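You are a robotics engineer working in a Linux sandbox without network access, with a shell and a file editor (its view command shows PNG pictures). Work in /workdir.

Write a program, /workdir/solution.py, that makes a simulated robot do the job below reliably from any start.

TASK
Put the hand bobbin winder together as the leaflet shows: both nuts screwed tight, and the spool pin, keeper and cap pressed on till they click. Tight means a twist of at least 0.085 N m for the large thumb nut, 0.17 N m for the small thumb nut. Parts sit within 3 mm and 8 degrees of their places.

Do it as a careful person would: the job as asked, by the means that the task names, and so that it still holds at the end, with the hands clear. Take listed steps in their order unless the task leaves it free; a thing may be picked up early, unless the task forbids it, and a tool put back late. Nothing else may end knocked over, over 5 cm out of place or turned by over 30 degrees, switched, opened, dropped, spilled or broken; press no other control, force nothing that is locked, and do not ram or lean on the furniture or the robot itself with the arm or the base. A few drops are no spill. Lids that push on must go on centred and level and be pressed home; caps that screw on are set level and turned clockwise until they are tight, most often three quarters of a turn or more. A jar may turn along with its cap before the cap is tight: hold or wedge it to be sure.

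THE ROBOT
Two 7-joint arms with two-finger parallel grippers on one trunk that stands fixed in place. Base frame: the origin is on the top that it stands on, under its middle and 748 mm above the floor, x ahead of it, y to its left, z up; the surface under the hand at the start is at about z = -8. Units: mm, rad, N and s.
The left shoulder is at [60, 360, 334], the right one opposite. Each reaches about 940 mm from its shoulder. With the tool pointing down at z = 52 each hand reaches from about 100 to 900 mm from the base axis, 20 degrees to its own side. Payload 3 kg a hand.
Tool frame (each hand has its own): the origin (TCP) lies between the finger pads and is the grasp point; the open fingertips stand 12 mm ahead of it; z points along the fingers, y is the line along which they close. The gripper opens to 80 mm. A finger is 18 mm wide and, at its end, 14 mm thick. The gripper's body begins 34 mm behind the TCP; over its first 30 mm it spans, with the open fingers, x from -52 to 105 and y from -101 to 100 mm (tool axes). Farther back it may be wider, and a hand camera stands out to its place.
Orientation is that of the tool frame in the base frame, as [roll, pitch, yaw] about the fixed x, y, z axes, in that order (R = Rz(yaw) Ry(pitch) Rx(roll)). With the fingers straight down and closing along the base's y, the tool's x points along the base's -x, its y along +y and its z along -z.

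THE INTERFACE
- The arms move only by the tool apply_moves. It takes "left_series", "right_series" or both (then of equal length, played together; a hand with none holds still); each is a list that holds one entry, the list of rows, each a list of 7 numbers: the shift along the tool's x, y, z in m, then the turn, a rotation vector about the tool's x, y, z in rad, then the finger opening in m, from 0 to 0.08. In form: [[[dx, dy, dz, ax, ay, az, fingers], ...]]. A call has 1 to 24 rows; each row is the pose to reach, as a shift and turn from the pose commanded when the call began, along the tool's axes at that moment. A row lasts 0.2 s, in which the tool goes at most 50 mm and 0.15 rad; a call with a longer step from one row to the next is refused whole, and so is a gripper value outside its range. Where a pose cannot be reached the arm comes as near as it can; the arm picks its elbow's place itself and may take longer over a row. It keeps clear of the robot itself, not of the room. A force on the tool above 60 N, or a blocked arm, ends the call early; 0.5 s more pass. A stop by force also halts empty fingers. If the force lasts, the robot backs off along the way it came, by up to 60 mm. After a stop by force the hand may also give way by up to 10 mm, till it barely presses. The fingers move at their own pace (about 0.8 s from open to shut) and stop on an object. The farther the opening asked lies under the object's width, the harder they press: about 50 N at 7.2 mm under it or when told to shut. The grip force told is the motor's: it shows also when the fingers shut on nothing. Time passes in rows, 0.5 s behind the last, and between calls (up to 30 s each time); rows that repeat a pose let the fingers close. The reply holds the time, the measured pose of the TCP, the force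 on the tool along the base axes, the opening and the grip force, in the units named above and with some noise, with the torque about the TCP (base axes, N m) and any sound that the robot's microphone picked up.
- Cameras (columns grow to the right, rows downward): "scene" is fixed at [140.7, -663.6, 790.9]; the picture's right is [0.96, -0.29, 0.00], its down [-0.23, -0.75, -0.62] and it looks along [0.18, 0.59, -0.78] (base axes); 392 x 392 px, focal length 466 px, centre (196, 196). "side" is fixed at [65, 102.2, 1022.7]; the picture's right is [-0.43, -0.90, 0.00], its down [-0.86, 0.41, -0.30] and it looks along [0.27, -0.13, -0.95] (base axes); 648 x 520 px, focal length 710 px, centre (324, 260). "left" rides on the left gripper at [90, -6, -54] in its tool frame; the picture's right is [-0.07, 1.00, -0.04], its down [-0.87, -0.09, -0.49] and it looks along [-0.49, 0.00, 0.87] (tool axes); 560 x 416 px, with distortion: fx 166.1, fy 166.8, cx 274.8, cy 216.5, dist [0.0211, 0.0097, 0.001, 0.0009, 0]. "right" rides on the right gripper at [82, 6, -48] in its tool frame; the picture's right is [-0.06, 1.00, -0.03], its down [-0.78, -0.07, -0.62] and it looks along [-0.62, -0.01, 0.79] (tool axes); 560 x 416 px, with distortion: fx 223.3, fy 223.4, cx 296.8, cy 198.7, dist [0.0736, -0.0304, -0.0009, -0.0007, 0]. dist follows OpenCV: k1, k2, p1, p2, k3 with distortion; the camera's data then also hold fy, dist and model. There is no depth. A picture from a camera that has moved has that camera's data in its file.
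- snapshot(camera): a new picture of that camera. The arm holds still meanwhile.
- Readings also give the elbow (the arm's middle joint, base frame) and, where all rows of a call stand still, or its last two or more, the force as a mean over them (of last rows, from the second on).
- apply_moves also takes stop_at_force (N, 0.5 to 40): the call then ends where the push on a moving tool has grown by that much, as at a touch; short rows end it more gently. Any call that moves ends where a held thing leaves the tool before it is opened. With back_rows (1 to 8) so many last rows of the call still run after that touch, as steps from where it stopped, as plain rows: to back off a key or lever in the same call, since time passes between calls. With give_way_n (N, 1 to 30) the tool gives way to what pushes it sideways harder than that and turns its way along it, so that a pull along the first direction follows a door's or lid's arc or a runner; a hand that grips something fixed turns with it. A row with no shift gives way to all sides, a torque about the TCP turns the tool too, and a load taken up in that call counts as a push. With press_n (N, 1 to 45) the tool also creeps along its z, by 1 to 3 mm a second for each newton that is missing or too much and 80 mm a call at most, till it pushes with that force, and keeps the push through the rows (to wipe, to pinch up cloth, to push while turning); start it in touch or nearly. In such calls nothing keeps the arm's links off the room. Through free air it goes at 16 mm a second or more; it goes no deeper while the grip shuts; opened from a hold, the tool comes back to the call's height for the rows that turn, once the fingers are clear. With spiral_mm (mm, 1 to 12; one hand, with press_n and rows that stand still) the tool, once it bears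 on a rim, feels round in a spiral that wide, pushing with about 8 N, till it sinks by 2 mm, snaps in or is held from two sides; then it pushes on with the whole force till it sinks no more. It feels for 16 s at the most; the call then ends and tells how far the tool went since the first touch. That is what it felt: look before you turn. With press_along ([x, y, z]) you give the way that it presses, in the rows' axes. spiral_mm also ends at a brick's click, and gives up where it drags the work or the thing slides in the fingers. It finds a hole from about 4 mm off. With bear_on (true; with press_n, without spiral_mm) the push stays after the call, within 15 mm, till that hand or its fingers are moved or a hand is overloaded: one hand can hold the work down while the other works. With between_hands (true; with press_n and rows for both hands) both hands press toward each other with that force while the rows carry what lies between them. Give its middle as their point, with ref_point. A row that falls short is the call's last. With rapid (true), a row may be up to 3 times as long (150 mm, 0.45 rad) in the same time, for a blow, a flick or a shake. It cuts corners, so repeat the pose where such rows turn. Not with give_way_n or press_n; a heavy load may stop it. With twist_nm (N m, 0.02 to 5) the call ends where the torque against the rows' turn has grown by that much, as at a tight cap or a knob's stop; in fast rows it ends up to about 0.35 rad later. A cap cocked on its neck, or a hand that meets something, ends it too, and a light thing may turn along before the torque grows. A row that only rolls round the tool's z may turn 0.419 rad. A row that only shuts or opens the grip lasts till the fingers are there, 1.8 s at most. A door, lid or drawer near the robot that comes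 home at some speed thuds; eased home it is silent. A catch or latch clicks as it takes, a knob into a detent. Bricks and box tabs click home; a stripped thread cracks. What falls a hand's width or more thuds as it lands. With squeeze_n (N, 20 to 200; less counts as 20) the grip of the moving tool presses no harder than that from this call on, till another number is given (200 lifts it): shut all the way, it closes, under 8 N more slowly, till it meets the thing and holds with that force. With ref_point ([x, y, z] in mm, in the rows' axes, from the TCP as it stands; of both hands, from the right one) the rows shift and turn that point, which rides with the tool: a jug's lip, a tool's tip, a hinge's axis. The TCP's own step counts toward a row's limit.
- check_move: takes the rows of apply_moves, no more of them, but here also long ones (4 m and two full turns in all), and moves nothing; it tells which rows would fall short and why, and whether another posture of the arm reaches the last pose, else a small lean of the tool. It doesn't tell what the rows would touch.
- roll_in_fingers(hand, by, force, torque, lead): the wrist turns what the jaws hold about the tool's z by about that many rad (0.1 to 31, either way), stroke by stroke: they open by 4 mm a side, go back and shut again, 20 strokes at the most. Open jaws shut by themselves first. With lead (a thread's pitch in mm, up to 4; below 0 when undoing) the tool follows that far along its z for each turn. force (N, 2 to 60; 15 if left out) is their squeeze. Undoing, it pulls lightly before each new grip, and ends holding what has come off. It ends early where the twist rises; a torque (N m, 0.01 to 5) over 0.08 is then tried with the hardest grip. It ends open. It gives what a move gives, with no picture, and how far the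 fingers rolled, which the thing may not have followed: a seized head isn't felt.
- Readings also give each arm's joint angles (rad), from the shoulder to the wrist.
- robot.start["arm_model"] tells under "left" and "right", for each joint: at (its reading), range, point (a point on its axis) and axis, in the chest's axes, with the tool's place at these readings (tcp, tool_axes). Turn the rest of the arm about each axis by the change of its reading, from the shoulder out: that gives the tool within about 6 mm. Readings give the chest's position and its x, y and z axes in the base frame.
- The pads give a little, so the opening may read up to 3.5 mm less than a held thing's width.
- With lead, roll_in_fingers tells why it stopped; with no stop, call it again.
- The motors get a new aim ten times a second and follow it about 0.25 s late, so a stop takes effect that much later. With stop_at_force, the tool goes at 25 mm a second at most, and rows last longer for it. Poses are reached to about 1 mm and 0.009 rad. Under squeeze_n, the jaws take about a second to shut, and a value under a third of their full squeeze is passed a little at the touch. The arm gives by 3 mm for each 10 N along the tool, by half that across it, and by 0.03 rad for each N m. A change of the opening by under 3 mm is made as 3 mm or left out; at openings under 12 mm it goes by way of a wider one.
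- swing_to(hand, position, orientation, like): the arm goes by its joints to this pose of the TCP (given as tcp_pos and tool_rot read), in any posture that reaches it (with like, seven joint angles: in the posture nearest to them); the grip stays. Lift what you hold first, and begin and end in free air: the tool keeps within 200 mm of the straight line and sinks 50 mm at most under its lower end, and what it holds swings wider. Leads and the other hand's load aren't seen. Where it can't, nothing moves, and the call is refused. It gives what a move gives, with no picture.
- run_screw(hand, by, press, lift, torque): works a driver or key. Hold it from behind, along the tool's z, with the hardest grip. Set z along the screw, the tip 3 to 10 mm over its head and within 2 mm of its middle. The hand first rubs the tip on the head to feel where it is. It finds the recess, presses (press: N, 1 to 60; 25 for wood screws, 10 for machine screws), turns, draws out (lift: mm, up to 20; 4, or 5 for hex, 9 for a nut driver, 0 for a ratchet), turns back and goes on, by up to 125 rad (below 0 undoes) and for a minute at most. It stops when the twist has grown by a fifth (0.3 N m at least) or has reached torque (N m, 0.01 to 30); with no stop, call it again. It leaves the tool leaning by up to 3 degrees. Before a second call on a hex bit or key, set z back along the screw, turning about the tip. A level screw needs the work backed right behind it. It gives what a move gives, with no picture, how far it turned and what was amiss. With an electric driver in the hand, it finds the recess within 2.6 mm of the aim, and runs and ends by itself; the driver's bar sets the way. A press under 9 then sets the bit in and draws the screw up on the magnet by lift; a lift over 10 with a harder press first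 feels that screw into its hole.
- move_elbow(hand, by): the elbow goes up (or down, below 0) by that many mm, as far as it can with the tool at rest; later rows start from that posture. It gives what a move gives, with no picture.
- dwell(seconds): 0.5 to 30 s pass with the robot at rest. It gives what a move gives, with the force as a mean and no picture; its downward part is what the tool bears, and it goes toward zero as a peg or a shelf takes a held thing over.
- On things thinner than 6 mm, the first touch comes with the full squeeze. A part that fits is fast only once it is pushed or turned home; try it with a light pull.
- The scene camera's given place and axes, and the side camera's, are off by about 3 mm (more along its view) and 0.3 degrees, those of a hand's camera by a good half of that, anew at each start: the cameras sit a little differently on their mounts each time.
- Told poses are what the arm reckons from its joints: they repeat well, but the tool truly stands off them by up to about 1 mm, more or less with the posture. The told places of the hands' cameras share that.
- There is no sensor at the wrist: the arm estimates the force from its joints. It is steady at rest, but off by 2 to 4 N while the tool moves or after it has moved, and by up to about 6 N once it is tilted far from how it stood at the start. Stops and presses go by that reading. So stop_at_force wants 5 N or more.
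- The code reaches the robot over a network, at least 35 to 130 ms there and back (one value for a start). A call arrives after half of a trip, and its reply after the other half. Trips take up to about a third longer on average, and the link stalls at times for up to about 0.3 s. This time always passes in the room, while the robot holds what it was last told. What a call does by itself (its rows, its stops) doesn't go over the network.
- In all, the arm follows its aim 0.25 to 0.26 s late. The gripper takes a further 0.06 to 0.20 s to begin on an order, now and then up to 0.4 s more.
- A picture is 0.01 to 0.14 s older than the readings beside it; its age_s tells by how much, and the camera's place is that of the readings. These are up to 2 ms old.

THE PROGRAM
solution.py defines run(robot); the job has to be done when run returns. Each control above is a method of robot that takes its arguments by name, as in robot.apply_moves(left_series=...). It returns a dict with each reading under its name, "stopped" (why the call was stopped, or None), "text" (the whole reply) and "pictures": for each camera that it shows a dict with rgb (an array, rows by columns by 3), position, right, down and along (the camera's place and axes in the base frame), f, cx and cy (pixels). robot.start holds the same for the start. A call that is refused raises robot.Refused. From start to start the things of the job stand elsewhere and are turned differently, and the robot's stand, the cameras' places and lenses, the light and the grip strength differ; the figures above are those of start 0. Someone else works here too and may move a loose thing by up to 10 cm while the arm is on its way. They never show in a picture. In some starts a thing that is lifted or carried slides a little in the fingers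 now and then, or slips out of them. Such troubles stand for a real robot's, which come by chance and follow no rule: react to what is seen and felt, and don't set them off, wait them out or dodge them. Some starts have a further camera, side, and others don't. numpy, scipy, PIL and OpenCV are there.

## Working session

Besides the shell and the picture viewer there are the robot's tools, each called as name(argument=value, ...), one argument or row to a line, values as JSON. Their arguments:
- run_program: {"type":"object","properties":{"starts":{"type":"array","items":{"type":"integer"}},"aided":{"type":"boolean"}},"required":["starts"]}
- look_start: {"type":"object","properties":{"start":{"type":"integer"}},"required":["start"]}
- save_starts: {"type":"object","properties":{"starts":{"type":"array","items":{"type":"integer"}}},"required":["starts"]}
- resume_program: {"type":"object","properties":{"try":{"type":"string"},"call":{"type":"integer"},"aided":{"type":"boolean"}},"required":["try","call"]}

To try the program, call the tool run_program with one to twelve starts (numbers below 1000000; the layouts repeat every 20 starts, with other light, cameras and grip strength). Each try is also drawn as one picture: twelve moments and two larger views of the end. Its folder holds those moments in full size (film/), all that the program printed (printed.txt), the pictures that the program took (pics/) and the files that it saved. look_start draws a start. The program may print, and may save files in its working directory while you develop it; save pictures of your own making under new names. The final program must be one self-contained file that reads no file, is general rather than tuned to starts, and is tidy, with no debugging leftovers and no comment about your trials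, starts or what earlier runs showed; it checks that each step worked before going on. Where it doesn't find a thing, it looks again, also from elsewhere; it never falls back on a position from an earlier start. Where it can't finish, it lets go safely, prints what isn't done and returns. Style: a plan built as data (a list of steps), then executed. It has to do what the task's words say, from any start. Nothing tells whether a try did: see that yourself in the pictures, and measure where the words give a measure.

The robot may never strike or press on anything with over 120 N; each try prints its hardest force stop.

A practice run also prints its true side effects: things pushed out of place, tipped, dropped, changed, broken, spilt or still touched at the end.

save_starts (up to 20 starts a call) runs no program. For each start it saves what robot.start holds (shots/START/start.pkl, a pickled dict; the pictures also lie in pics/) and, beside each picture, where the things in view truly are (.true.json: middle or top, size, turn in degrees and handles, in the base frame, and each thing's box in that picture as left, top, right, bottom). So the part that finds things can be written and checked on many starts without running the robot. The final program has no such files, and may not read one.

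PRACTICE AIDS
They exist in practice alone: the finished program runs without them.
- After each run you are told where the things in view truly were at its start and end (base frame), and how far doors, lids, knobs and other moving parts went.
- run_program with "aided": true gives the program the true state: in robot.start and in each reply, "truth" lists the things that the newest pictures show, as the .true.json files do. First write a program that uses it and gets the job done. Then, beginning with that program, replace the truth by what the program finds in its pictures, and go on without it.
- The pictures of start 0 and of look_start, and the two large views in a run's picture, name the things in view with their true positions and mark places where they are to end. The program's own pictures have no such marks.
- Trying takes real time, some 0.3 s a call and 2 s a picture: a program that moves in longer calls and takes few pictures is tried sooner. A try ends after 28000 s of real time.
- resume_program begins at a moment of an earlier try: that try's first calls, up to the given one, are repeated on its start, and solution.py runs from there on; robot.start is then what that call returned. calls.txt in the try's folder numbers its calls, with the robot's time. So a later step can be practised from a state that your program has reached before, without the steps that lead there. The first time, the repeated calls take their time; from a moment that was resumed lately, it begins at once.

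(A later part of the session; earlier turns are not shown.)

```bash
cd /workdir && cat src/a_kit.py src/b_vision.py
```

```text
"""Puts the hand bobbin winder together. Units: mm, rad, N, s."""
import re
from dataclasses import dataclass, replace
from itertools import islice, product

import cv2
import numpy as np
from scipy.optimize import least_squares
from scipy.spatial.transform import Rotation

# --------------------------------------------------------------------------- the kit
# Shapes are stacks of upright cylinders (radius, bottom, top) at nominal size; one of no
# height is a ring drawn on a face, such as the mouth of a bore. The scale is measured.

PROFILES = {
    "crank wheel": [(54.6, 1, 11.8), (13, 11.8, 30), (4.2, 30, 30), (50.9, 11.8, 11.8)],
    "large thumb nut": [(14.65, 2.5, 14), (4.2, 14, 14)],
    "drive spindle": [(3, 0, 15.3), (13, 15.3, 24.6), (9, 24.6, 45.7), (3, 45.7, 66)],
    "long-arm bobbin": [(12.4, 0.2, 1.2), (11.6, 1.2, 10.2), (12.4, 10.2, 11.2), (4.1, 11.2, 11.2)],
    "bobbin keeper": [(8, 0.8, 14.3)],
    "tension disc": [(17, 1, 4.9), (4.2, 4.9, 4.9)],
    "tension spring": [(7.2, 1.5, 15.6)],
    "small thumb nut": [(12.55, 4, 14), (3.2, 14, 14)],
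    "spool pin": [(3.9, 0, 13), (18.7, 13, 22.7), (3, 22.7, 98.5)],
    "large spool": [(20, 0.5, 62), (3.9, 62, 62)],
    "spool cap": [(16, 1.5, 3), (8.9, 3, 17), (3.1, 17, 17)],
    "holder": [(11, 0.5, 18.5), (4, 18.5, 18.5)],
}
HEIGHT = {name: max(top for _, _, top in rows) for name, rows in PROFILES.items()}
RADIUS = {name: max(r for r, _, _ in rows) for name, rows in PROFILES.items()}
# How far the axis of a part that can lie on its side then dips toward its top.
DIP = {"spool pin": 0.205, "drive spindle": 0.19, "large spool": 0.0, "bobbin keeper": 0.0,
       "tension spring": 0.0, "spool cap": 0.47}

# Tints are (log red/green, log blue/green, log brightness), as mean and spread, once the
# camera is balanced on the base plate. A face is the radius and height of what shows from above.
PLATE_COLOUR = (170, 165, 140)
BOARD_TINT = (-0.24, -0.21, 4.1), (0.12, 0.12, 0.45)
PAPER_TINT = (-0.02, -0.03, 5.2), (0.06, 0.06, 0.45)
LOOKS = {
    "crank wheel": ((51, 12), (0.85, -0.1, 4.4), (0.3, 0.45, 0.5)),
    "long-arm bobbin": ((12, 11), (-0.63, 0.49, 4.6), (0.3, 0.2, 0.5)),
    "spool cap": ((16, 6), (-0.85, 0.02, 4.4), (0.3, 0.2, 0.5)),
    "bobbin keeper": ((8, 14), (0.59, -0.9, 4.65), (0.2, 0.7, 0.5)),
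    "small thumb nut": ((12.5, 14), (0.21, -1.1, 4.5), (0.13, 0.45, 0.5)),
    "large spool": ((20, 62), (0.0, -0.1, 5.25), (0.07, 0.08, 0.45)),
    "tension disc": ((17, 5), (-0.02, -0.03, 5.05), (0.07, 0.07, 0.45)),
    "large thumb nut": ((14.5, 14), (-0.03, 0.0, 4.15), (0.08, 0.08, 0.4)),
    "spool pin": ((18, 22), (-0.03, -0.01, 4.3), (0.09, 0.09, 0.9)),
    "drive spindle": ((10, 42), (-0.02, -0.02, 4.5), (0.08, 0.08, 0.7)),
    "tension spring": ((7.5, 13), (-0.05, -0.02, 4.4), (0.1, 0.1, 0.9)),
    "holder": ((11, 18), (0.18, -0.35, 5.0), (0.1, 0.2, 0.4)),
}

# The base, in its own frame: x along it toward the wheel, z up from the board.
PLATE_HALF, PLATE_CORNER, PLATE_TOP = (119.7, 65.8), 14.5, 21.0
POSTS = {
    "axle": ((50.0, 4.1), [(11.85, PLATE_TOP, 34.6), (3.9, 34.6, 77.0)]),
    "bush": ((-12.15, -24.95), [(8.65, PLATE_TOP, 35.6), (3.85, 35.6, 35.6)]),
    "stud": ((-80.0, -33.85), [(8.85, PLATE_TOP, 34.6), (2.9, 34.6, 72.7)]),
    "socket": ((-85.0, 34.05), [(10.75, PLATE_TOP, 34.8), (3.95, 34.8, 34.8)]),
}
CRANK_ARM, CRANK_RADIUS, CRANK_TOP = 43.0, 6.5, 37.0
BOARD_THICKNESS, PEG_HEIGHT = 10.0, 12.0
LEAFLET_HALF, LEAFLET_HEIGHT, LEAFLET_LEAN = 210.0, 268.0, 0.48

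UP = np.array([0.0, 0.0, 1.0])


class Trouble(Exception):
    """A step did not go as it should."""


def unit(v):
    return v / np.maximum(np.linalg.norm(v, axis=-1, keepdims=True), 1e-9)


def turn(vector):
    return Rotation.from_rotvec(vector).as_matrix()


def wrap(angle):
    return (angle + np.pi) % (2 * np.pi) - np.pi


def stack(profile, x=0.0, y=0.0, z=0.0):
    """Rows (x, y, radius, bottom, top) of a profile that stands at x, y, z."""
    return np.array([(x, y, r, z + low, z + high) for r, low, high in profile], float)


def outer_radius(name, low, high):
    """A part's largest radius between two heights."""
    return max(r for r, bottom, top in PROFILES[name] if bottom < high and top > low)


@dataclass(eq=False)
class Body:
    """A shape at a pose: its foot's place, its axes and its scale."""
    name: str
    pos: np.ndarray
    rot: np.ndarray
    scale: float
    rows: np.ndarray = None

    def __post_init__(self):
        self.pos = np.array(self.pos, float)
        if self.rows is None:
            self.rows = stack(PROFILES[self.name])

    def world(self, points):
        return self.scale * np.asarray(points, float) @ self.rot.T + self.pos

    def local(self, points):
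        return (np.asarray(points, float) - self.pos) @ self.rot / self.scale

    def flat(self, places):
        """Places on the work top in the frame of an upright body."""
        return (places[..., :2] - self.pos[:2]) @ self.rot[:2, :2] / self.scale

    def at(self, height):
        return self.world([0, 0, height])

    @property
    def axis(self):
        return self.rot[:, 2]

    @property
    def middle(self):
        return self.at(HEIGHT[self.name] / 2)

    @property
    def top(self):
        return self.at(HEIGHT[self.name])

    @property
    def lying(self):
        return self.axis[2] < 0.7

    def moved(self, pos, rot):
        """The body, given in a frame at that pose, in the frame's parent."""
        return replace(self, pos=pos + rot @ self.pos, rot=rot @ self.rot)

    def seen_from(self, pos, rot):
        return self.moved(-pos @ rot, rot.T)



# --------------------------------------------------------------------------- pictures

def hand_boxes(opening):
    """Boxes (low corner, high corner) round the palm and the fingers, in the tool frame."""
    boxes = [([-33, -102, -110], [33, 102, -34])]
    for half, inner, outer, back, front in ((9, 0, 15, -6, 12), (10.5, 3, 22, -20, -6), (11.5, 8, 29, -34, -20)):
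        for side in (1, -1):
            low, high = sorted((side * (opening / 2 + inner), side * (opening / 2 + outer)))
            boxes.append(([-half, low, back], [half, high, front]))
    return np.array(boxes, float)


class View:
    """A hand camera's picture, with the camera's and the hand's pose."""

    def __init__(self, picture, tcp, tool, opening, mount_error, gain=1.0):
        self.rgb = picture["rgb"]
        self.image = (self.rgb * gain).astype(np.float32)
        self.focal = np.array([picture["f"], picture.get("fy", picture["f"])])
        self.centre = np.array([picture["cx"], picture["cy"]])
        self.dist = np.array(picture.get("dist", np.zeros(5)), float)
        self.tcp, self.tool, self.opening = tcp, tool, opening
        u, _, vt = np.linalg.svd(np.array([picture[k] for k in ("right", "down", "along")]).T)
        self.told = np.array(picture["position"], float), u @ vt
        self.correct(mount_error)

    def correct(self, mount_error):
        """The error is a shift in the tool frame and a turn in hundredths of a radian."""
        self.pos = self.told[0] + self.tool @ mount_error[:3]
        self.axes = self.told[1] @ turn(mount_error[3:] / 100)

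    def project(self, points):
        d = (points - self.pos) @ self.axes
        depth = np.maximum(d[..., 2], 1e-3)
        x, y = d[..., 0] / depth, d[..., 1] / depth
        k1, k2, p1, p2, k3 = self.dist
        r2 = np.minimum(x * x + y * y, 3.5)
        k = 1 + r2 * (k1 + r2 * (k2 + r2 * k3))
        bent = [x * k + 2 * p1 * x * y + p2 * (r2 + 2 * x * x),
                y * k + 2 * p2 * x * y + p1 * (r2 + 2 * y * y)]
        return np.clip(np.stack(bent, -1) * self.focal + self.centre, -1e4, 1e4)

    def sample(self, pixels, image=None, how=cv2.INTER_LINEAR):
        pixels = pixels.astype(np.float32)
        return cv2.remap(self.image if image is None else image, pixels[..., 0], pixels[..., 1],
                         how, borderMode=cv2.BORDER_REPLICATE)

    def sees(self, points):
        """Which points lie in the picture and are not hidden by the hand."""
        pixels = self.project(points)
        size = np.array(self.rgb.shape[1::-1])
        seen = ((pixels > 3) & (pixels < size - 4)).all(-1)
        seen &= unit(points - self.pos) @ self.axes[:, 2] > 0.48
        eye = (self.pos - self.tcp) @ self.tool
        rays = (points - self.pos) @ self.tool + 1e-9
        for low, high in hand_boxes(self.opening):
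            a, b = (low - 1.3 - eye) / rays, (high + 1.3 - eye) / rays
            enter, leave = np.minimum(a, b).max(-1), np.maximum(a, b).min(-1)
            seen &= ~((enter < leave) & (enter < 1) & (leave > 0))
        return seen


def hidden(eye, points, rows):
    """Which points the cylinders hide from the eye; all in the cylinders' frame."""
    ray = eye - points + 1e-9
    covered = np.zeros(len(points), bool)
    a = (ray[:, :2] ** 2).sum(1)
    for x, y, r, low, high in rows[rows[:, 4] > rows[:, 3]]:
        off = points[:, :2] - (x, y)
        b = (off * ray[:, :2]).sum(1)
        root = np.sqrt(np.maximum(b * b - a * ((off ** 2).sum(1) - (r - 0.15) ** 2), 0))
        u, w = (low + 0.05 - points[:, 2]) / ray[:, 2], (high - 0.05 - points[:, 2]) / ray[:, 2]
        enter = np.maximum((-b - root) / a, np.minimum(u, w))
        leave = np.minimum((-b + root) / a, np.maximum(u, w))
        covered |= (enter < leave) & (leave > 0) & (enter < 1)
    return covered


def plate_rim(step=4.0):
    """Points and tangents round the top of the base plate."""
    half = np.array(PLATE_HALF)
    points, tangents = [], []
    for quarter in range(4):
        out = np.round([np.cos(quarter * np.pi / 2), np.sin(quarter * np.pi / 2)])
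        along = np.array([-out[1], out[0]])
        reach = abs(along @ half) - PLATE_CORNER
        for t in np.arange(-reach, reach, step):
            points.append([*(out * half + t * along), PLATE_TOP])
            tangents.append([*along, 0])
        for angle in (quarter + np.linspace(0.1, 0.9, 5)) * np.pi / 2:
            out = np.array([np.cos(angle), np.sin(angle)])
            points.append([*(np.sign(out) * (half - PLATE_CORNER) + PLATE_CORNER * out), PLATE_TOP])
            tangents.append([-out[1], out[0], 0])
    return np.array(points), np.array(tangents)


PLATE_RIM = plate_rim()


def outline(body, view, others=()):
    """Points and tangents, in the body's frame, of those of its edges that the view shows."""
    eye = body.local(view.pos)
    points, tangents = ([PLATE_RIM[0]], [PLATE_RIM[1]]) if body.name == "base" else ([], [])
    for x, y, r, low, high in body.rows:
        distance = np.linalg.norm(eye - (x, y, high))
        step = 2.5 * distance / view.focal[0]
        angle = np.linspace(0, 2 * np.pi, int(np.clip(2 * np.pi * r / step, 8, 90)), endpoint=False)
        for z in {low, high}:
            points.append(np.c_[x + r * np.cos(angle), y + r * np.sin(angle), np.full_like(angle, z)])
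            tangents.append(np.c_[-np.sin(angle), np.cos(angle), np.zeros_like(angle)])
        aside = np.hypot(eye[0] - x, eye[1] - y)
        count = int((high - low) / step * aside / distance)
        if aside > r and count:
            z = low + (np.arange(count) + 0.5) / count * (high - low)
            for side in (1, -1):
                a = np.arctan2(eye[1] - y, eye[0] - x) + side * np.arccos(r / aside)
                points.append(np.c_[np.tile([x + r * np.cos(a), y + r * np.sin(a)], (count, 1)), z])
                tangents.append(np.tile(UP, (count, 1)))
    points, tangents = np.vstack(points), np.vstack(tangents)
    placed = body.world(points)
    seen = view.sees(placed) & ~hidden(eye, points, body.rows)
    for other in others:
        seen &= ~hidden(other.local(view.pos), other.local(placed), other.rows)
    return points[seen], tangents[seen]


def edge_normals(body, view, points, tangents):
    pixels = view.project(body.world(points))
    along = unit(view.project(body.world(points + 0.2 * tangents)) - pixels)
    return pixels, np.c_[-along[:, 1], along[:, 0]]


def find_edges(view, pixels, normals, reach):
    """For each pixel, how far along its normal the picture has an edge, and how clear it is."""
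    steps = np.arange(-reach - 1.5, reach + 1.51, 0.5)
    line = pixels[:, None] + steps[None, :, None] * normals[:, None]
    along = (normals[:, ::-1] * (1, -1))[:, None]
    colour = sum(view.sample(line + k * along, how=cv2.INTER_CUBIC) for k in (-1, 0, 1)) / 3
    slope = np.linalg.norm(colour[:, 2:] - colour[:, :-2], axis=-1)
    slope /= colour.mean((1, 2))[:, None] + 40
    before, here, after, steps = slope[:, :-2], slope[:, 1:-1], slope[:, 2:], steps[2:-2]
    merit = ((here >= before) & (here > after)) * np.sqrt(here) * np.exp(-0.72 * (steps / reach) ** 2)
    best = np.arange(len(pixels)), merit.argmax(1)
    bend = np.minimum(before[best] - 2 * here[best] + after[best], -1e-9)
    offset = steps[best[1]] + np.clip(0.25 * (before[best] - after[best]) / bend, -0.25, 0.25)
    return offset, np.clip((here[best] - 0.025) / 0.09, 0, 1) * (merit[best] > 0)


def shifted(body, change):
    """The body after a shift, a turn about its middle (rad / 100) and a growth (percent)."""
    middle = np.array([0, 0, (body.rows[:, 3].min() + body.rows[:, 4].max()) / 2])
    rot = turn(change[3:6] / 100) @ body.rot
    pos = body.world(middle) + change[:3] - body.scale * rot @ middle
    return replace(body, pos=pos, rot=rot, scale=body.scale * (1 + change[6] / 100))


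def fit(body, views, shift, lean=(0, 0, 0), growth=0, reaches=(4, 2.5, 1.5), others=(), mount=None):
    """Moves the body till its outline lies on the pictures' edges.

    shift (mm), lean (rad) and growth (percent) tell how far it may be off. A camera's mount
    error, if given, is refined in place. Returns the body and the share of its outline found.
    """
    spread = np.r_[shift, 100 * np.array(lean), growth, [3, 3, 3, 0.4, 0.4, 0.4]]
    spread[7:] *= mount is not None
    free = spread > 0
    change = np.r_[np.zeros(7), np.zeros(6) if mount is None else mount]

    def adopt(values):
        change[free] = values
        if mount is not None:
            mount[:] = change[7:]
            for view in views:
                view.correct(mount)
        return shifted(body, change)

    def misfit(values):
        moved = adopt(values)
        gaps = np.concatenate([((view.project(moved.world(points)) - found) * normals).sum(1) * clear
                               for view, points, found, normals, clear in matches])
        softened = np.sign(gaps) * softness * np.sqrt(np.log1p((gaps / softness) ** 2))
        return np.r_[softened, 0.7 * values / spread[free]]

    moved = adopt(change[free])
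    for reach in reaches:
        matches, softness = [], reach / 4
        for view in views:
            points, tangents = outline(moved, view, others)
            if len(points):
                pixels, normals = edge_normals(moved, view, points, tangents)
                offset, clear = find_edges(view, pixels, normals, reach)
                matches.append((view, points, pixels + offset[:, None] * normals, normals, clear))
        if not matches:
            return moved, 0.0
        moved = adopt(least_squares(misfit, change[free], method="lm", diff_step=None,
                                    max_nfev=6 * (free.sum() + 1)).x)
    found = [clear * (abs(((view.project(moved.world(points)) - found) * normals).sum(1)) < 0.8)
             for view, points, found, normals, clear in matches]
    return moved, float(np.concatenate(found).mean())
```

```bash
cd /workdir && cat src/c_search.py src/d_scene.py
```

```text
# --------------------------------------------------------------------------- searching

def likeness(tints, mean, spread):
    return np.exp(-0.5 * (((tints - mean) / spread) ** 2).sum(-1)).astype(np.float32)


def tint(rgb):
    red, green, blue = np.moveaxis(np.log(rgb + 8), -1, 0)
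    return np.stack([red - green, blue - green, (red + green + blue) / 3], -1)


class Chart:
    """Several views merged into a map of the work top, as seen from straight above."""
    PITCH = 2.0

    def __init__(self, views, low=(130, -620), high=(700, 620)):
        self.views = views
        self.grid = np.stack(np.meshgrid(*map(np.arange, low, high, [self.PITCH] * 2), indexing="ij"), -1)
        coarse = np.pad(self.grid[2::4, 2::4], ((0, 0), (0, 0), (0, 1)), constant_values=15)
        seen = sum(view.sees(coarse) for view in views).astype(np.uint8)
        seen = cv2.erode(cv2.dilate(seen, None, iterations=2), None, iterations=4)
        self.covered = cv2.resize(seen, self.grid.shape[1::-1]) >= 2

    def tints(self, height):
        """The map on which things at that height are sharp. Steep views count the most."""
        points = np.dstack([self.grid, np.broadcast_to(height, self.grid.shape[:2])])
        coarse = points[2::4, 2::4]
        total, weights = 0.0, 1e-9
        for view in self.views:
            weight = cv2.erode(view.sees(coarse) * unit(view.pos - coarse)[..., 2] ** 8, None)
            weight = cv2.resize(weight, points.shape[1::-1])[..., None]
            total, weights = total + weight * tint(view.sample(view.project(points))), weights + weight
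        return total / weights

    def matches(self, values, shape, headings=(0.0,), count=1, allowed=True):
        """Where a flat shape stands out best on a map: a list of (contrast, place, heading).

        shape(u, v) tells which points lie inside, with u along its heading.
        """
        x, y = np.mgrid[-120:121, -120:121] * self.PITCH
        contrasts = []
        for heading in headings:
            cos, sin = np.cos(heading), np.sin(heading)
            inside = shape(x * cos + y * sin, y * cos - x * sin).astype(np.float32)
            around = cv2.dilate(inside, cv2.getStructuringElement(cv2.MORPH_ELLIPSE, (9, 9))) - inside
            cut = np.argwhere(around + around[::-1, ::-1]).min()
            kernel = (inside / inside.sum() - around / around.sum())[cut:-cut, cut:-cut]
            contrasts.append(cv2.filter2D(values.astype(np.float32), -1, kernel))
        best, which = np.max(contrasts, 0), np.argmax(contrasts, 0)
        peaks = np.argwhere((best >= cv2.dilate(best, np.ones((13, 13)))) & allowed)
        peaks = peaks[np.argsort(-best[tuple(peaks.T)])[:count]]
        return [(best[i, j], self.grid[i, j], headings[which[i, j]]) for i, j in peaks]


def find_base(views):
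    """The base, as the bright plate whose rim and posts fit best; None if it isn't in view."""
    chart = Chart(views, (130, -400), (620, 400))
    brightness = chart.tints(PLATE_TOP)[..., 2]
    brightness[brightness < 1] = np.median(brightness[brightness >= 1])
    rows = np.vstack([stack(profile, *place) for place, profile in POSTS.values()])
    spots = chart.matches(brightness, lambda u, v: (abs(u) < PLATE_HALF[0]) & (abs(v) < PLATE_HALF[1]),
                          np.arange(0, np.pi, 0.07), count=2)
    fits = [fit(Body("base", [*place, 0], turn([0, 0, heading + flip]), 0.97, rows), views,
                (8, 8, 12), (0, 0, 0.1), 4, (10, 6, 4, 2.5, 1.5))
            for _, place, heading in spots for flip in (0, np.pi)]
    base, share = max(fits, key=lambda result: result[1])
    return base if share > 0.5 else None


# --------------------------------------------------------------------------- the work place

def skin(body, spacing=5.0):
    """Points on the tops and sides of a body's cylinders."""
    points = []
    for x, y, r, low, high in body.rows[body.rows[:, 4] > body.rows[:, 3]]:
        rings = [(r, z) for z in np.arange(high, low, -2 * spacing)]
        for radius, z in rings + [(inner, high) for inner in np.arange(r - 2 * spacing, 0, -2 * spacing)]:
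            angle = np.linspace(0, 2 * np.pi, int(2 * np.pi * radius / spacing) + 4, endpoint=False)
            points.append(np.c_[x + radius * np.cos(angle), y + radius * np.sin(angle), np.full_like(angle, z)])
    return body.world(np.vstack(points))


def lattice(*axes):
    return np.stack(np.meshgrid(*axes, indexing="ij"), -1).reshape(-1, len(axes))


def crank(angles):
    """Rows for the wheel's handle at these angles."""
    return np.array([(CRANK_ARM * np.cos(a), CRANK_ARM * np.sin(a), CRANK_RADIUS, 12, CRANK_TOP) for a in angles])


class Scene:
    """What is known of the board, the leaflet, the base and the things round it."""
    ROBOT = Body("robot", np.zeros(3), np.eye(3), 1.0,
                 np.array([(60, 360, 95, 0, 330), (60, -360, 95, 0, 330), (0, 0, 90, 0, 330)], float))

    def __init__(self, base, views):
        self.base, self.level, self.scale = base, base.pos[2], base.scale
        self.loose, self.mounted = [], []
        chart = Chart(views)
        green = likeness(chart.tints(self.level), *BOARD_TINT) > 0.3
        green = cv2.morphologyEx(green.astype(np.uint8), cv2.MORPH_OPEN, np.ones((5, 5)))
        rims = cv2.findContours(green, cv2.RETR_EXTERNAL, cv2.CHAIN_APPROX_NONE)[0]
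        if not rims:
            raise Trouble("the board was not found")
        rim = max(rims, key=cv2.contourArea)[:, 0]
        middle, size, degrees = cv2.minAreaRect(chart.grid[rim[:, 1], rim[:, 0]].astype(np.float32))
        self.board = Body("board", [*middle, self.level], turn([0, 0, np.radians(degrees)]), 1.0, ())
        self.board_half = np.array(size) / 2 + 4.5
        self.leaflet = self.find_leaflet(chart)

    def find_leaflet(self, chart):
        """A frame at the middle of the leaflet's lower edge, with y away from the robot."""
        table = self.level - BOARD_THICKNESS
        paper = cv2.morphologyEx(likeness(chart.tints(table + 5), *PAPER_TINT), cv2.MORPH_CLOSE, np.ones((5, 5)))
        beyond = ~self.on_board(chart.grid) & self.on_board(chart.grid - (220, 0))
        strips = chart.matches(paper, lambda u, v: (abs(u) < LEAFLET_HALF) & (abs(v) < 12),
                               np.arange(-0.3, 0.31, 0.02) - np.pi / 2, 3, beyond)
        _, place, heading = min((strip for strip in strips if strip[0] >= 0.75 * strips[0][0]),
                                key=lambda strip: np.linalg.norm(strip[1] - self.board.pos[:2]))
        rot = turn([0, 0, heading])
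        return Body("leaflet", [*place, table] - 12 * rot[:, 1], rot, 1.0, ())

    def on_board(self, places):
        return (abs(self.board.flat(places)) < self.board_half).all(-1)

    def ground(self, places):
        return self.level - BOARD_THICKNESS * self.scale * ~self.on_board(places)

    def seat(self, step):
        """The step's part as it sits when it is home."""
        return Body(step.part, self.base.world([*POSTS[step.post][0], step.seat]), np.eye(3), self.scale)

    def assembly(self, without=None):
        return [self.seat(step) for step in self.mounted if step is not without]

    def vacant(self, places, others):
        """Which places are not taken by the robot, the base, the leaflet or the other things."""
        behind = self.leaflet.flat(places)
        free = (abs(self.base.flat(places)) > PLATE_HALF).any(-1)
        free &= (abs(behind[..., 0]) > LEAFLET_HALF + 0.25 * behind[..., 1]) | (behind[..., 1] < 0)
        for x, y, r, _, _ in self.ROBOT.rows:
            free &= (abs(places - (x, y)) > r + 15).any(-1)
        for other in others:
            for _, _, r, low, high in other.rows[:len(PROFILES[other.name])]:
                for z in np.arange(low, high, 8) if other.lying else [low]:
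                    free &= np.linalg.norm(places - other.at(z)[:2], axis=-1) > r + 6
        return free

    def guesses(self, name, chart, allowed, lying):
        """Poses at which the map shows the thing's colour and shape, each with its contrast."""
        (radius, face), *look = LOOKS[name]
        scale, ground, half = self.scale, self.ground(chart.grid), HEIGHT[name] / 2
        if not lying:
            for stand in (0, PEG_HEIGHT) if name == "tension disc" else (0,):
                values = likeness(chart.tints(ground + (stand + face) * scale), *look)
                for contrast, place, _ in chart.matches(values, lambda u, v: np.hypot(u, v) < radius * scale,
                                                        count=3, allowed=allowed):
                    for level in set(self.ground(place + lattice((-3, 3), (-3, 3)))):
                        yield contrast, Body(name, [*place, level + stand * scale], np.eye(3), scale)
            return

        def side(u, v):
            return np.any([(abs(v) < r * scale) & (abs(u / scale + half - (low + high) / 2) < (high - low) / 2)
                           for r, low, high in PROFILES[name]], 0)

        dip = DIP[name]
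        rise = scale * max(r * np.cos(dip) + (high - half) * np.sin(dip) for r, _, high in PROFILES[name])
        values = likeness(chart.tints(ground + rise), *look)
        for contrast, place, heading in chart.matches(values, side, np.arange(0, 2 * np.pi, 0.13), 3, allowed):
            for flip in (0, np.pi):
                rot = turn([0, 0, heading + flip]) @ turn([0, np.pi / 2 + dip, 0])
                middle = np.array([*place, self.ground(place) + rise])
                yield contrast, Body(name, middle - half * scale * rot[:, 2], rot, scale)

    def measure(self, body, views, others):
        """Fits a loose thing to the nearest views that show it."""
        views = sorted((view for view in views if view.sees(np.array([body.middle, body.top])).any()),
                       key=lambda view: np.linalg.norm(view.pos - body.middle))[:4]
        if body.lying:
            return fit(body, views, (3, 3, 5), (0.1, 0.1, 0.1), reaches=(7, 5, 3, 2, 1.5), others=others)
        rise = 4 if body.name in ("drive spindle", "spool pin") else 1
        return fit(body, views, (3, 3, rise), others=others)

    def find(self, name, chart, others):
        """The thing of that name which the chart shows apart from the others, or None."""
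        allowed = self.vacant(chart.grid, others) & chart.covered
        best, merit = None, 0.14
        for lying in (False, True) if name in DIP else (False,):
            for contrast, guess in self.guesses(name, chart, allowed, lying):
                if contrast > merit:
                    body, share = self.measure(guess, chart.views, others)
                    if share > 0.45 and contrast * share > merit:
                        best, merit = body, contrast * share
        if best and name == "crank wheel":
            handles = crank(np.arange(0, 2 * np.pi, 0.07))
            cells = np.round((best.world(handles[:, [0, 1, 4]])[:, :2] - chart.grid[0, 0]) / chart.PITCH)
            cells = np.clip(cells.astype(int), 0, np.array(allowed.shape) - 1)
            red = cv2.blur(chart.tints(best.at(CRANK_TOP - 20)[2]) @ (1, 0, 1), (4, 4))
            best.rows = np.vstack([best.rows, handles[red[tuple(cells.T)].argmin()]])
        return best

    def take_stock(self, views, names):
        """Finds these things anew in views of the whole work top."""
        chart, self.loose = Chart(views), []
        for name in sorted(names, key=list(LOOKS).index):
            body = self.find(name, chart, self.loose)
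            if body:
                self.loose.append(body)

    def follow(self, body, views, reach):
        """Finds a known thing again near its last place. Returns it, or None if it is gone."""
        others = [other for other in self.loose if other is not body]
        reach += max(RADIUS[body.name], HEIGHT[body.name] / 2)
        found = self.find(body.name, Chart(views, body.middle[:2] - reach, body.middle[:2] + reach), others)
        if found:
            self.loose = others + [found]
        return found

    def obstacles(self, without=None, post=None):
        """Points on all that a hand could hit, but for one loose thing or what is on one post."""
        bodies = [body for body in self.loose if body is not without]
        bodies += [replace(self.base, rows=stack(profile, *place))
                   for name, (place, profile) in POSTS.items() if name != post]
        for step in self.mounted:
            if step.post != post:
                bodies.append(self.seat(step))
                if step.part == "crank wheel":
                    bodies.append(replace(bodies[-1], rows=crank(np.arange(0, 2 * np.pi, 0.26))))
        plate = lattice(*[np.linspace(-half, half, int(half / 5)) for half in PLATE_HALF], [PLATE_TOP])
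        sheet = lattice(np.linspace(-LEAFLET_HALF, LEAFLET_HALF, 29), np.arange(0, 200, 14.0),
                        np.linspace(0, LEAFLET_HEIGHT, 21))
        sheet = sheet[(sheet[:, 1] == 0) | (abs(sheet[:, 0]) == LEAFLET_HALF)]
        sheet[:, 1] += sheet[:, 2] * np.tan(LEAFLET_LEAN)
        return np.vstack([*map(skin, bodies), skin(self.ROBOT, 15), self.base.world(plate),
                          self.leaflet.world(sheet[sheet[:, 1] < 200])])
```

```bash
cd /workdir && cat src/e_hand.py src/f_plan.py
```

```text
# --------------------------------------------------------------------------- the arms

FINGERS_DOWN = np.diag([-1.0, 1.0, -1.0])
WIDE_OPEN = 80.0
# The gripper's back, the camera and the wrist, as boxes in the tool frame.
HAND_FITTINGS = np.array([([-52, -45, -110], [-33, 45, -34]), ([33, -38, -110], [114, 38, -32]),
                          ([-58, -58, -270], [58, 58, -110])], float)


def tool_axes(attitude):
    """An attitude is (yaw, tilt, roll). At yaw 0 the camera is on the robot's side; a tilt swings
    the fingers away from the camera, a roll swings them sideways."""
    yaw, tilt, roll = attitude
    return Rotation.from_euler("ZXY", [yaw, roll, -tilt]).as_matrix() @ FINGERS_DOWN


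def clearance(points, pos, rot, boxes):
    """The least distance from the points to boxes that ride with the tool, up to 40 mm."""
    local = (points - pos) @ rot
    local = local[((local > boxes[:, 0].min(0) - 40) & (local < boxes[:, 1].max(0) + 40)).all(1), None]
    outside = np.maximum(np.maximum(boxes[:, 0] - local, local - boxes[:, 1]), 0)
    return np.sqrt((outside ** 2).sum(-1).min(initial=1600))


class ArmModel:
    """The arm's kinematics, to choose postures and to tell what it reaches."""
    MARGIN = np.array([0.15, 0.1, 0.15, 0.06, 0.15, 0.12, 0.12])

    def __init__(self, start, side):
        model = start["arm_model"][side]
        origin, axes = np.array(start["chest position"]), np.array(start["chest axes"])
        self.sign = 1 if side == "left" else -1
        self.points, self.axes = np.array(model["point"]) @ axes + origin, np.array(model["axis"]) @ axes
        self.tcp, self.tool = np.array(model["tcp"]) @ axes + origin, (np.array(model["tool_axes"]) @ axes).T
        self.rest, self.shoulder = np.array(model["at"]), self.points[0, :2]
        self.low, self.high = np.array(model["range"]).T + [self.MARGIN, -self.MARGIN]
        self.low[3] = 0.95

    def bearing(self, pos):
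        return np.arctan2(pos[1] - self.shoulder[1], pos[0] - self.shoulder[0])

    def easy_yaw(self, pos):
        """The yaw at which the last joint stands in the middle of its range."""
        return self.bearing(pos) + self.sign * (self.low[6] + self.high[6]) / 2

    def forward(self, joints):
        """The tool's place and axes, and the Jacobian."""
        rot, shift, points, axes = np.eye(3), np.zeros(3), [], []
        for point, axis, step in zip(self.points, self.axes, turn(self.axes * (joints - self.rest)[:, None])):
            points.append(rot @ point + shift)
            axes.append(rot @ axis)
            shift, rot = shift + rot @ (point - step @ point), rot @ step
        pos = rot @ self.tcp + shift
        return pos, rot @ self.tool, np.c_[np.cross(axes, pos - np.array(points)) / 400, axes].T

    def posture(self, pos, attitude):
        """Joint angles, with the elbow up, that reach a pose; None if there are none."""
        bearing = self.bearing(pos)
        joints = np.array([-self.sign * bearing, 0.3, 0, 2.2, 0, 0.65, self.sign * (attitude[0] - bearing)])
        goal = tool_axes(attitude)
        for _ in range(20):
            here, rot, jacobian = self.forward(joints)
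            error = np.r_[(pos - here) / 400, Rotation.from_matrix(goal @ rot.T).as_rotvec()]
            if np.linalg.norm(error) < 2e-3:
                return joints if (joints > self.low).all() and (joints < self.high).all() else None
            jacobian[:, 2] = 0
            step = jacobian.T @ np.linalg.solve(jacobian @ jacobian.T + 1e-3 * np.eye(6), error)
            joints += step * min(1, 0.6 / abs(step).max())
        return None

    def reaches(self, pos, attitude):
        return self.posture(pos, attitude) is not None


class Hand:
    """One arm with its gripper and camera. It keeps track of the commanded pose, its aim."""

    def __init__(self, robot, side):
        self.robot, self.side = robot, side
        self.arm = ArmModel(robot.start, side)
        self.mount_error, self.gain = np.zeros(6), np.ones(3)
        self.held = None
        self.clicked = False
        self.note(robot.start)
        self.opening = min(self.width, WIDE_OPEN)
        self.attitude = np.array([self.arm.bearing(self.pos) + self.arm.sign * self.joints[6], 0, 0])
        self.resync()

    def note(self, reply):
        self.time = reply["time"]
        self.pos = np.array(reply[self.side + "_tcp_pos"], float)
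        self.rot = Rotation.from_euler("xyz", reply[self.side + "_tool_rot"]).as_matrix()
        self.width = reply[self.side + "_grip_width"]
        self.joints = np.array(reply[self.side + "_joint angles"])
        self.clicked |= bool(re.search("heard:.*(snap|click)", reply["text"]))
        return reply

    def resync(self):
        """Takes the measured pose for the aim, after a call that chose its own way."""
        self.aim, self.aim_rot = self.pos.copy(), self.rot.copy()
        yaw, roll, tilt = Rotation.from_matrix(self.rot @ FINGERS_DOWN).as_euler("ZXY")
        near = self.arm.bearing(self.pos) + self.arm.sign * self.joints[6]
        self.attitude = np.array([near + wrap(yaw - near), -tilt, roll])

    @property
    def load(self):
        """The held part, in the base frame."""
        return self.held.moved(self.pos, self.rot)

    def boxes(self, opening=None):
        """Boxes round the hand at that opening, or else as it is now and with its load."""
        if opening is not None:
            return np.vstack([hand_boxes(opening), HAND_FITTINGS])
        if self.held is None:
            return self.boxes(self.opening)
        points = np.vstack([skin(self.held), self.held.pos])
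        return np.vstack([self.boxes(self.width), [(points.min(0), points.max(0))]])

    def play(self, poses, **options):
        """Goes through poses (place, axes), one a row."""
        while poses:
            part, poses = poses[:24], poses[24:]
            rows = [[*((pos - self.aim) @ self.aim_rot / 1000),
                     *Rotation.from_matrix(self.aim_rot.T @ rot).as_rotvec(), self.opening / 1000]
                    for pos, rot in part]
            series = {self.side + "_series": [np.array(rows).tolist()]}
            reply = self.note(self.robot.apply_moves(**series, **options))
            self.aim, self.aim_rot = part[-1]
            if reply["stopped"] or "press_n" in options or np.linalg.norm(self.aim - self.pos) > 20:
                self.resync()
                break
        return reply

    def line(self, start, end, step=35.0):
        """Poses (place, attitude) from one to another, a row apart, that keep off the shoulder."""
        (a, a_turn), (b, b_turn) = start, end
        count = int(np.ceil(max(np.linalg.norm(b - a) / step, np.linalg.norm(b_turn - a_turn) / 0.11, 1)))
        nearest = min(330, *(np.linalg.norm(p[:2] - self.arm.shoulder) for p in (a, b)))
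        for t in np.linspace(0, 1, count + 1)[1:]:
            pos = a + t * (b - a)
            out = pos[:2] - self.arm.shoulder
            pos[:2] += unit(out) * max(nearest - np.linalg.norm(out), 0)
            yield pos, a_turn + t * (b_turn - a_turn)

    def move(self, pos, attitude=None, step=35.0, rest=0, **options):
        """Goes to a pose by step mm a row and stays there for rest rows."""
        goal = np.array(pos, float), self.attitude if attitude is None else np.array(attitude, float)
        poses = [(p, tool_axes(a)) for p, a in self.line((self.aim, self.attitude), goal, step)]
        self.attitude = goal[1]
        return self.play(poses + poses[-1:] * rest, **options)

    def settle(self, place, point=np.zeros(3), tolerance=0.25):
        """Brings a point of the tool to a place. The joints stick, so each try comes in afresh."""
        goal, back = place - tool_axes(self.attitude) @ point, UP if self.attitude[1] < 0.7 else -self.rot[:, 2]
        for gain in (1, 0.6, 0.6, 0.5, 0.5, 0.4, 0.4):
            self.play([(goal + back * height, tool_axes(self.attitude)) for height in (6, 6, 4, 2, 0, 0)])
            error = place - self.pos - self.rot @ point
            if np.linalg.norm(error * (1, 1, 0.4)) < tolerance:
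                return
            goal = goal + gain * np.clip(error, -4, 4)

    def straighten_elbow(self):
        """In free air: puts the elbow back up if it has wandered, and the aim on the tool."""
        like = self.arm.posture(self.aim, self.attitude)
        if like is not None and (abs(like - self.joints).max() > 0.35 or np.linalg.norm(self.aim - self.pos) > 3):
            self.note(self.robot.swing_to(
                hand=self.side, position=self.aim.tolist(), like=like.tolist(),
                orientation=Rotation.from_matrix(tool_axes(self.attitude)).as_euler("xyz").tolist()))
            self.resync()

    def grip(self, opening, **options):
        self.opening = float(np.clip(opening, 0, WIDE_OPEN))
        return self.play([(self.aim, self.aim_rot)] * 3, **options)

    def let_go(self, opening):
        self.held = None
        self.grip(opening)

    def press(self, force, shift=np.zeros(3), rows=6, **options):
        """Pushes straight down with that force."""
        return self.play([(self.aim + shift, self.aim_rot)] * rows, press_n=force,
                         press_along=(-self.aim_rot[2]).tolist(), **options)

    def roll(self, angle, torque, lead):
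        """Turns what lies between the fingers. Tells whether the twist rose to the torque."""
        reply = self.note(self.robot.roll_in_fingers(hand=self.side, by=angle, force=15, torque=torque, lead=lead))
        self.opening = self.width
        self.resync()
        return "rose to the torque" in reply["text"]

    def look(self):
        picture = self.robot.snapshot(camera=self.side)["pictures"][self.side]
        return View(picture, self.pos, self.rot, self.width, self.mount_error, self.gain)


# --------------------------------------------------------------------------- choosing grips

TILTS = (0.0, -0.15, -0.3, -0.45, -0.6, 0.15)
ROLLS = (0.0, 0.12, -0.12, 0.24, -0.24, 0.34, -0.34)
PAD = np.array([0.0, 0.0, 3.0])  # the point between the pads that a part's axis goes through
PLAY = 9.0                       # the open fingers stand so much wider than the part
HOVER = 135.0                    # height of the TCP over the board when it travels


@dataclass
class Stance:
    """A pose for a hand, and how awkward it is."""
    cost: float
    hand: Hand
    pos: np.ndarray
    attitude: np.ndarray
    opening: float


def corners(boxes):
    return np.vstack([lattice(*box.T) for box in boxes])


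def grip_width(step, scale, along=None):
    """How wide the part is where it is held: from above, or from the side so far along it."""
    height = step.grip if along is None else along - 9
    return 2 * scale * outer_radius(step.part, height, height + 18)


def upright_tcp(tip, attitude):
    """Where the TCP is when it holds an upright part with the fingers' lowest edge level with tip."""
    tilt = attitude[1]
    return tip + UP * 9 * (np.cos(tilt) + abs(np.sin(tilt))) - tool_axes(attitude) @ PAD


def upright_tilt(held):
    """The tilt at which a held part stands upright."""
    return np.arctan2(-held.axis[0], -held.axis[2])


def yaws_round(hand, place):
    return hand.arm.easy_yaw(place) + np.arange(-2.6, 2.61, 0.2)


def stances(scene, hand, poses, opening, obstacles):
    """Those of the poses (place, attitude) that are clear and in reach from above, the best first."""
    boxes = hand.boxes(opening)
    tips, others = corners(boxes[1:3] + [[-2, -2, 0], [2, 2, 0]]), corners(np.delete(boxes, (1, 2), 0))
    rated = []
    for pos, attitude in poses:
        rot = tool_axes(attitude)
        points = np.vstack([pos + tips @ rot.T - 1.3 * UP, pos + others @ rot.T - 4 * UP])
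        rise = max((scene.ground(points) - points[:, 2]).max(), 0)
        pos = pos - rise * rot[:, 2] / abs(rot[2, 2])
        gap = clearance(obstacles, pos, rot, boxes) if rise < 9 else 0
        if gap > 1:
            cost = (8 / min(gap, 12) + 2 * abs(attitude[1]) ** 0.5 + 6 * abs(attitude[2]) + (rise / 5) ** 2
                    + 0.08 * (attitude[0] - hand.arm.easy_yaw(pos)) ** 2
                    + max(np.linalg.norm(pos[:2] - hand.arm.shoulder) - 560, 0) / 200)
            rated.append(Stance(cost, hand, pos, np.array(attitude), opening))
    for stance in sorted(rated, key=lambda stance: stance.cost):
        over = np.array([*stance.pos[:2], max(scene.level + HOVER + 15, stance.pos[2] + 90)])
        if hand.arm.reaches(over, stance.attitude) and hand.arm.reaches(stance.pos, stance.attitude):
            yield stance


def seat_stance(scene, hand, step, tilt):
    """The best pose in which to hold the part at its seat, or None."""
    tip = scene.seat(step).at(step.grip)
    attitudes = [(yaw, tilt, 0.0) for yaw in yaws_round(hand, tip)]
    return next(stances(scene, hand, [(upright_tcp(tip, attitude), attitude) for attitude in attitudes],
                        grip_width(step, scene.scale) + PLAY, scene.obstacles(post=step.post)), None)


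def pick_poses(hand, part, step, tilt, along):
    if along is None:
        attitudes = [(yaw, tilt, 0.0) for yaw in yaws_round(hand, part.pos)]
        return [(upright_tcp(part.at(step.grip), attitude), attitude) for attitude in attitudes]
    x, y, z = part.axis
    easy = hand.arm.easy_yaw(part.pos)
    attitudes = [(easy + wrap(np.arctan2(way * y, way * x) + way * np.tan(roll) * z - easy), tilt, roll)
                 for way in (1, -1) for roll in ROLLS]
    return [(part.at(along) - tool_axes(attitude) @ PAD, attitude) for attitude in attitudes]


def handover_stances(scene, giver, taker, held, opening, step):
    """Poses in which a part held from the side is taken by its top, or None if there are none."""
    obstacles, way = scene.obstacles(), np.sign(upright_tilt(held))
    shell = np.vstack([lattice(*[np.linspace(low, high, int((high - low) / 12) + 2) for low, high in box.T])
                       for box in giver.boxes(opening)])

    def works(stance):
        rot = tool_axes(stance.attitude)
        return (clearance(obstacles, stance.pos, rot, stance.hand.boxes(stance.opening)) > 10
                and all(stance.hand.arm.reaches(stance.pos - back * rot[:, 2], stance.attitude) for back in (0, 90)))

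    for lean, slant in ((0.85, 0.0), (0.65, 0.0), (0.75, 0.2), (0.65, 0.4)):
        for x, y in ((400, 230), (400, 150), (400, -200), (420, 0)):
            give = Stance(8 * slant, giver, np.array([x, scene.base.pos[1] + giver.arm.sign * y, scene.level + 170]),
                          np.array([-way * giver.arm.sign * np.pi / 2, upright_tilt(held) - way * lean, 0]), opening)
            part = held.moved(give.pos, tool_axes(give.attitude))
            attitude = np.array([giver.arm.sign * np.pi / 2, lean + slant, 0])
            take = Stance(give.cost, taker, part.at(step.grip) + 9 * part.axis - tool_axes(attitude) @ PAD,
                          attitude, grip_width(step, scene.scale) + PLAY + 4)
            gap = clearance(give.pos + shell @ tool_axes(give.attitude).T, take.pos, tool_axes(attitude),
                            taker.boxes(take.opening))
            if gap > 4 and works(give) and works(take):
                return give, take
    return None


def pick_stance(scene, hands, part, step, only=None):
    """The best way to take a loose part such that it can also be brought to its seat."""
    around = scene.obstacles(without=part)
    best = None
    for tilt, along, (hand, other) in product(TILTS, step.side_grips if part.lying else [None], (hands, hands[::-1])):
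        if only not in (None, hand) or best and best.cost < 1.4 + 2 * abs(tilt) ** 0.5:
            continue
        width = grip_width(step, scene.scale, along)
        rows = part.rows[len(PROFILES[part.name]):] if along is None else part.rows[part.rows[:, 2] > width]
        obstacles = np.vstack([around, skin(replace(part, rows=rows))]) if len(rows) else around
        options = stances(scene, hand, pick_poses(hand, part, step, tilt, along), width + PLAY, obstacles)
        for stance in islice(options, 3 if part.lying else 1):
            if part.lying:
                held = part.seen_from(stance.pos, tool_axes(stance.attitude))
                then = (handover_stances(scene, hand, other, held, stance.opening, step) or [None])[0]
            else:
                then = seat_stance(scene, hand, step, tilt)
            if then and (best is None or stance.cost + then.cost < best.cost):
                best = replace(stance, cost=stance.cost + then.cost)
    return best
```

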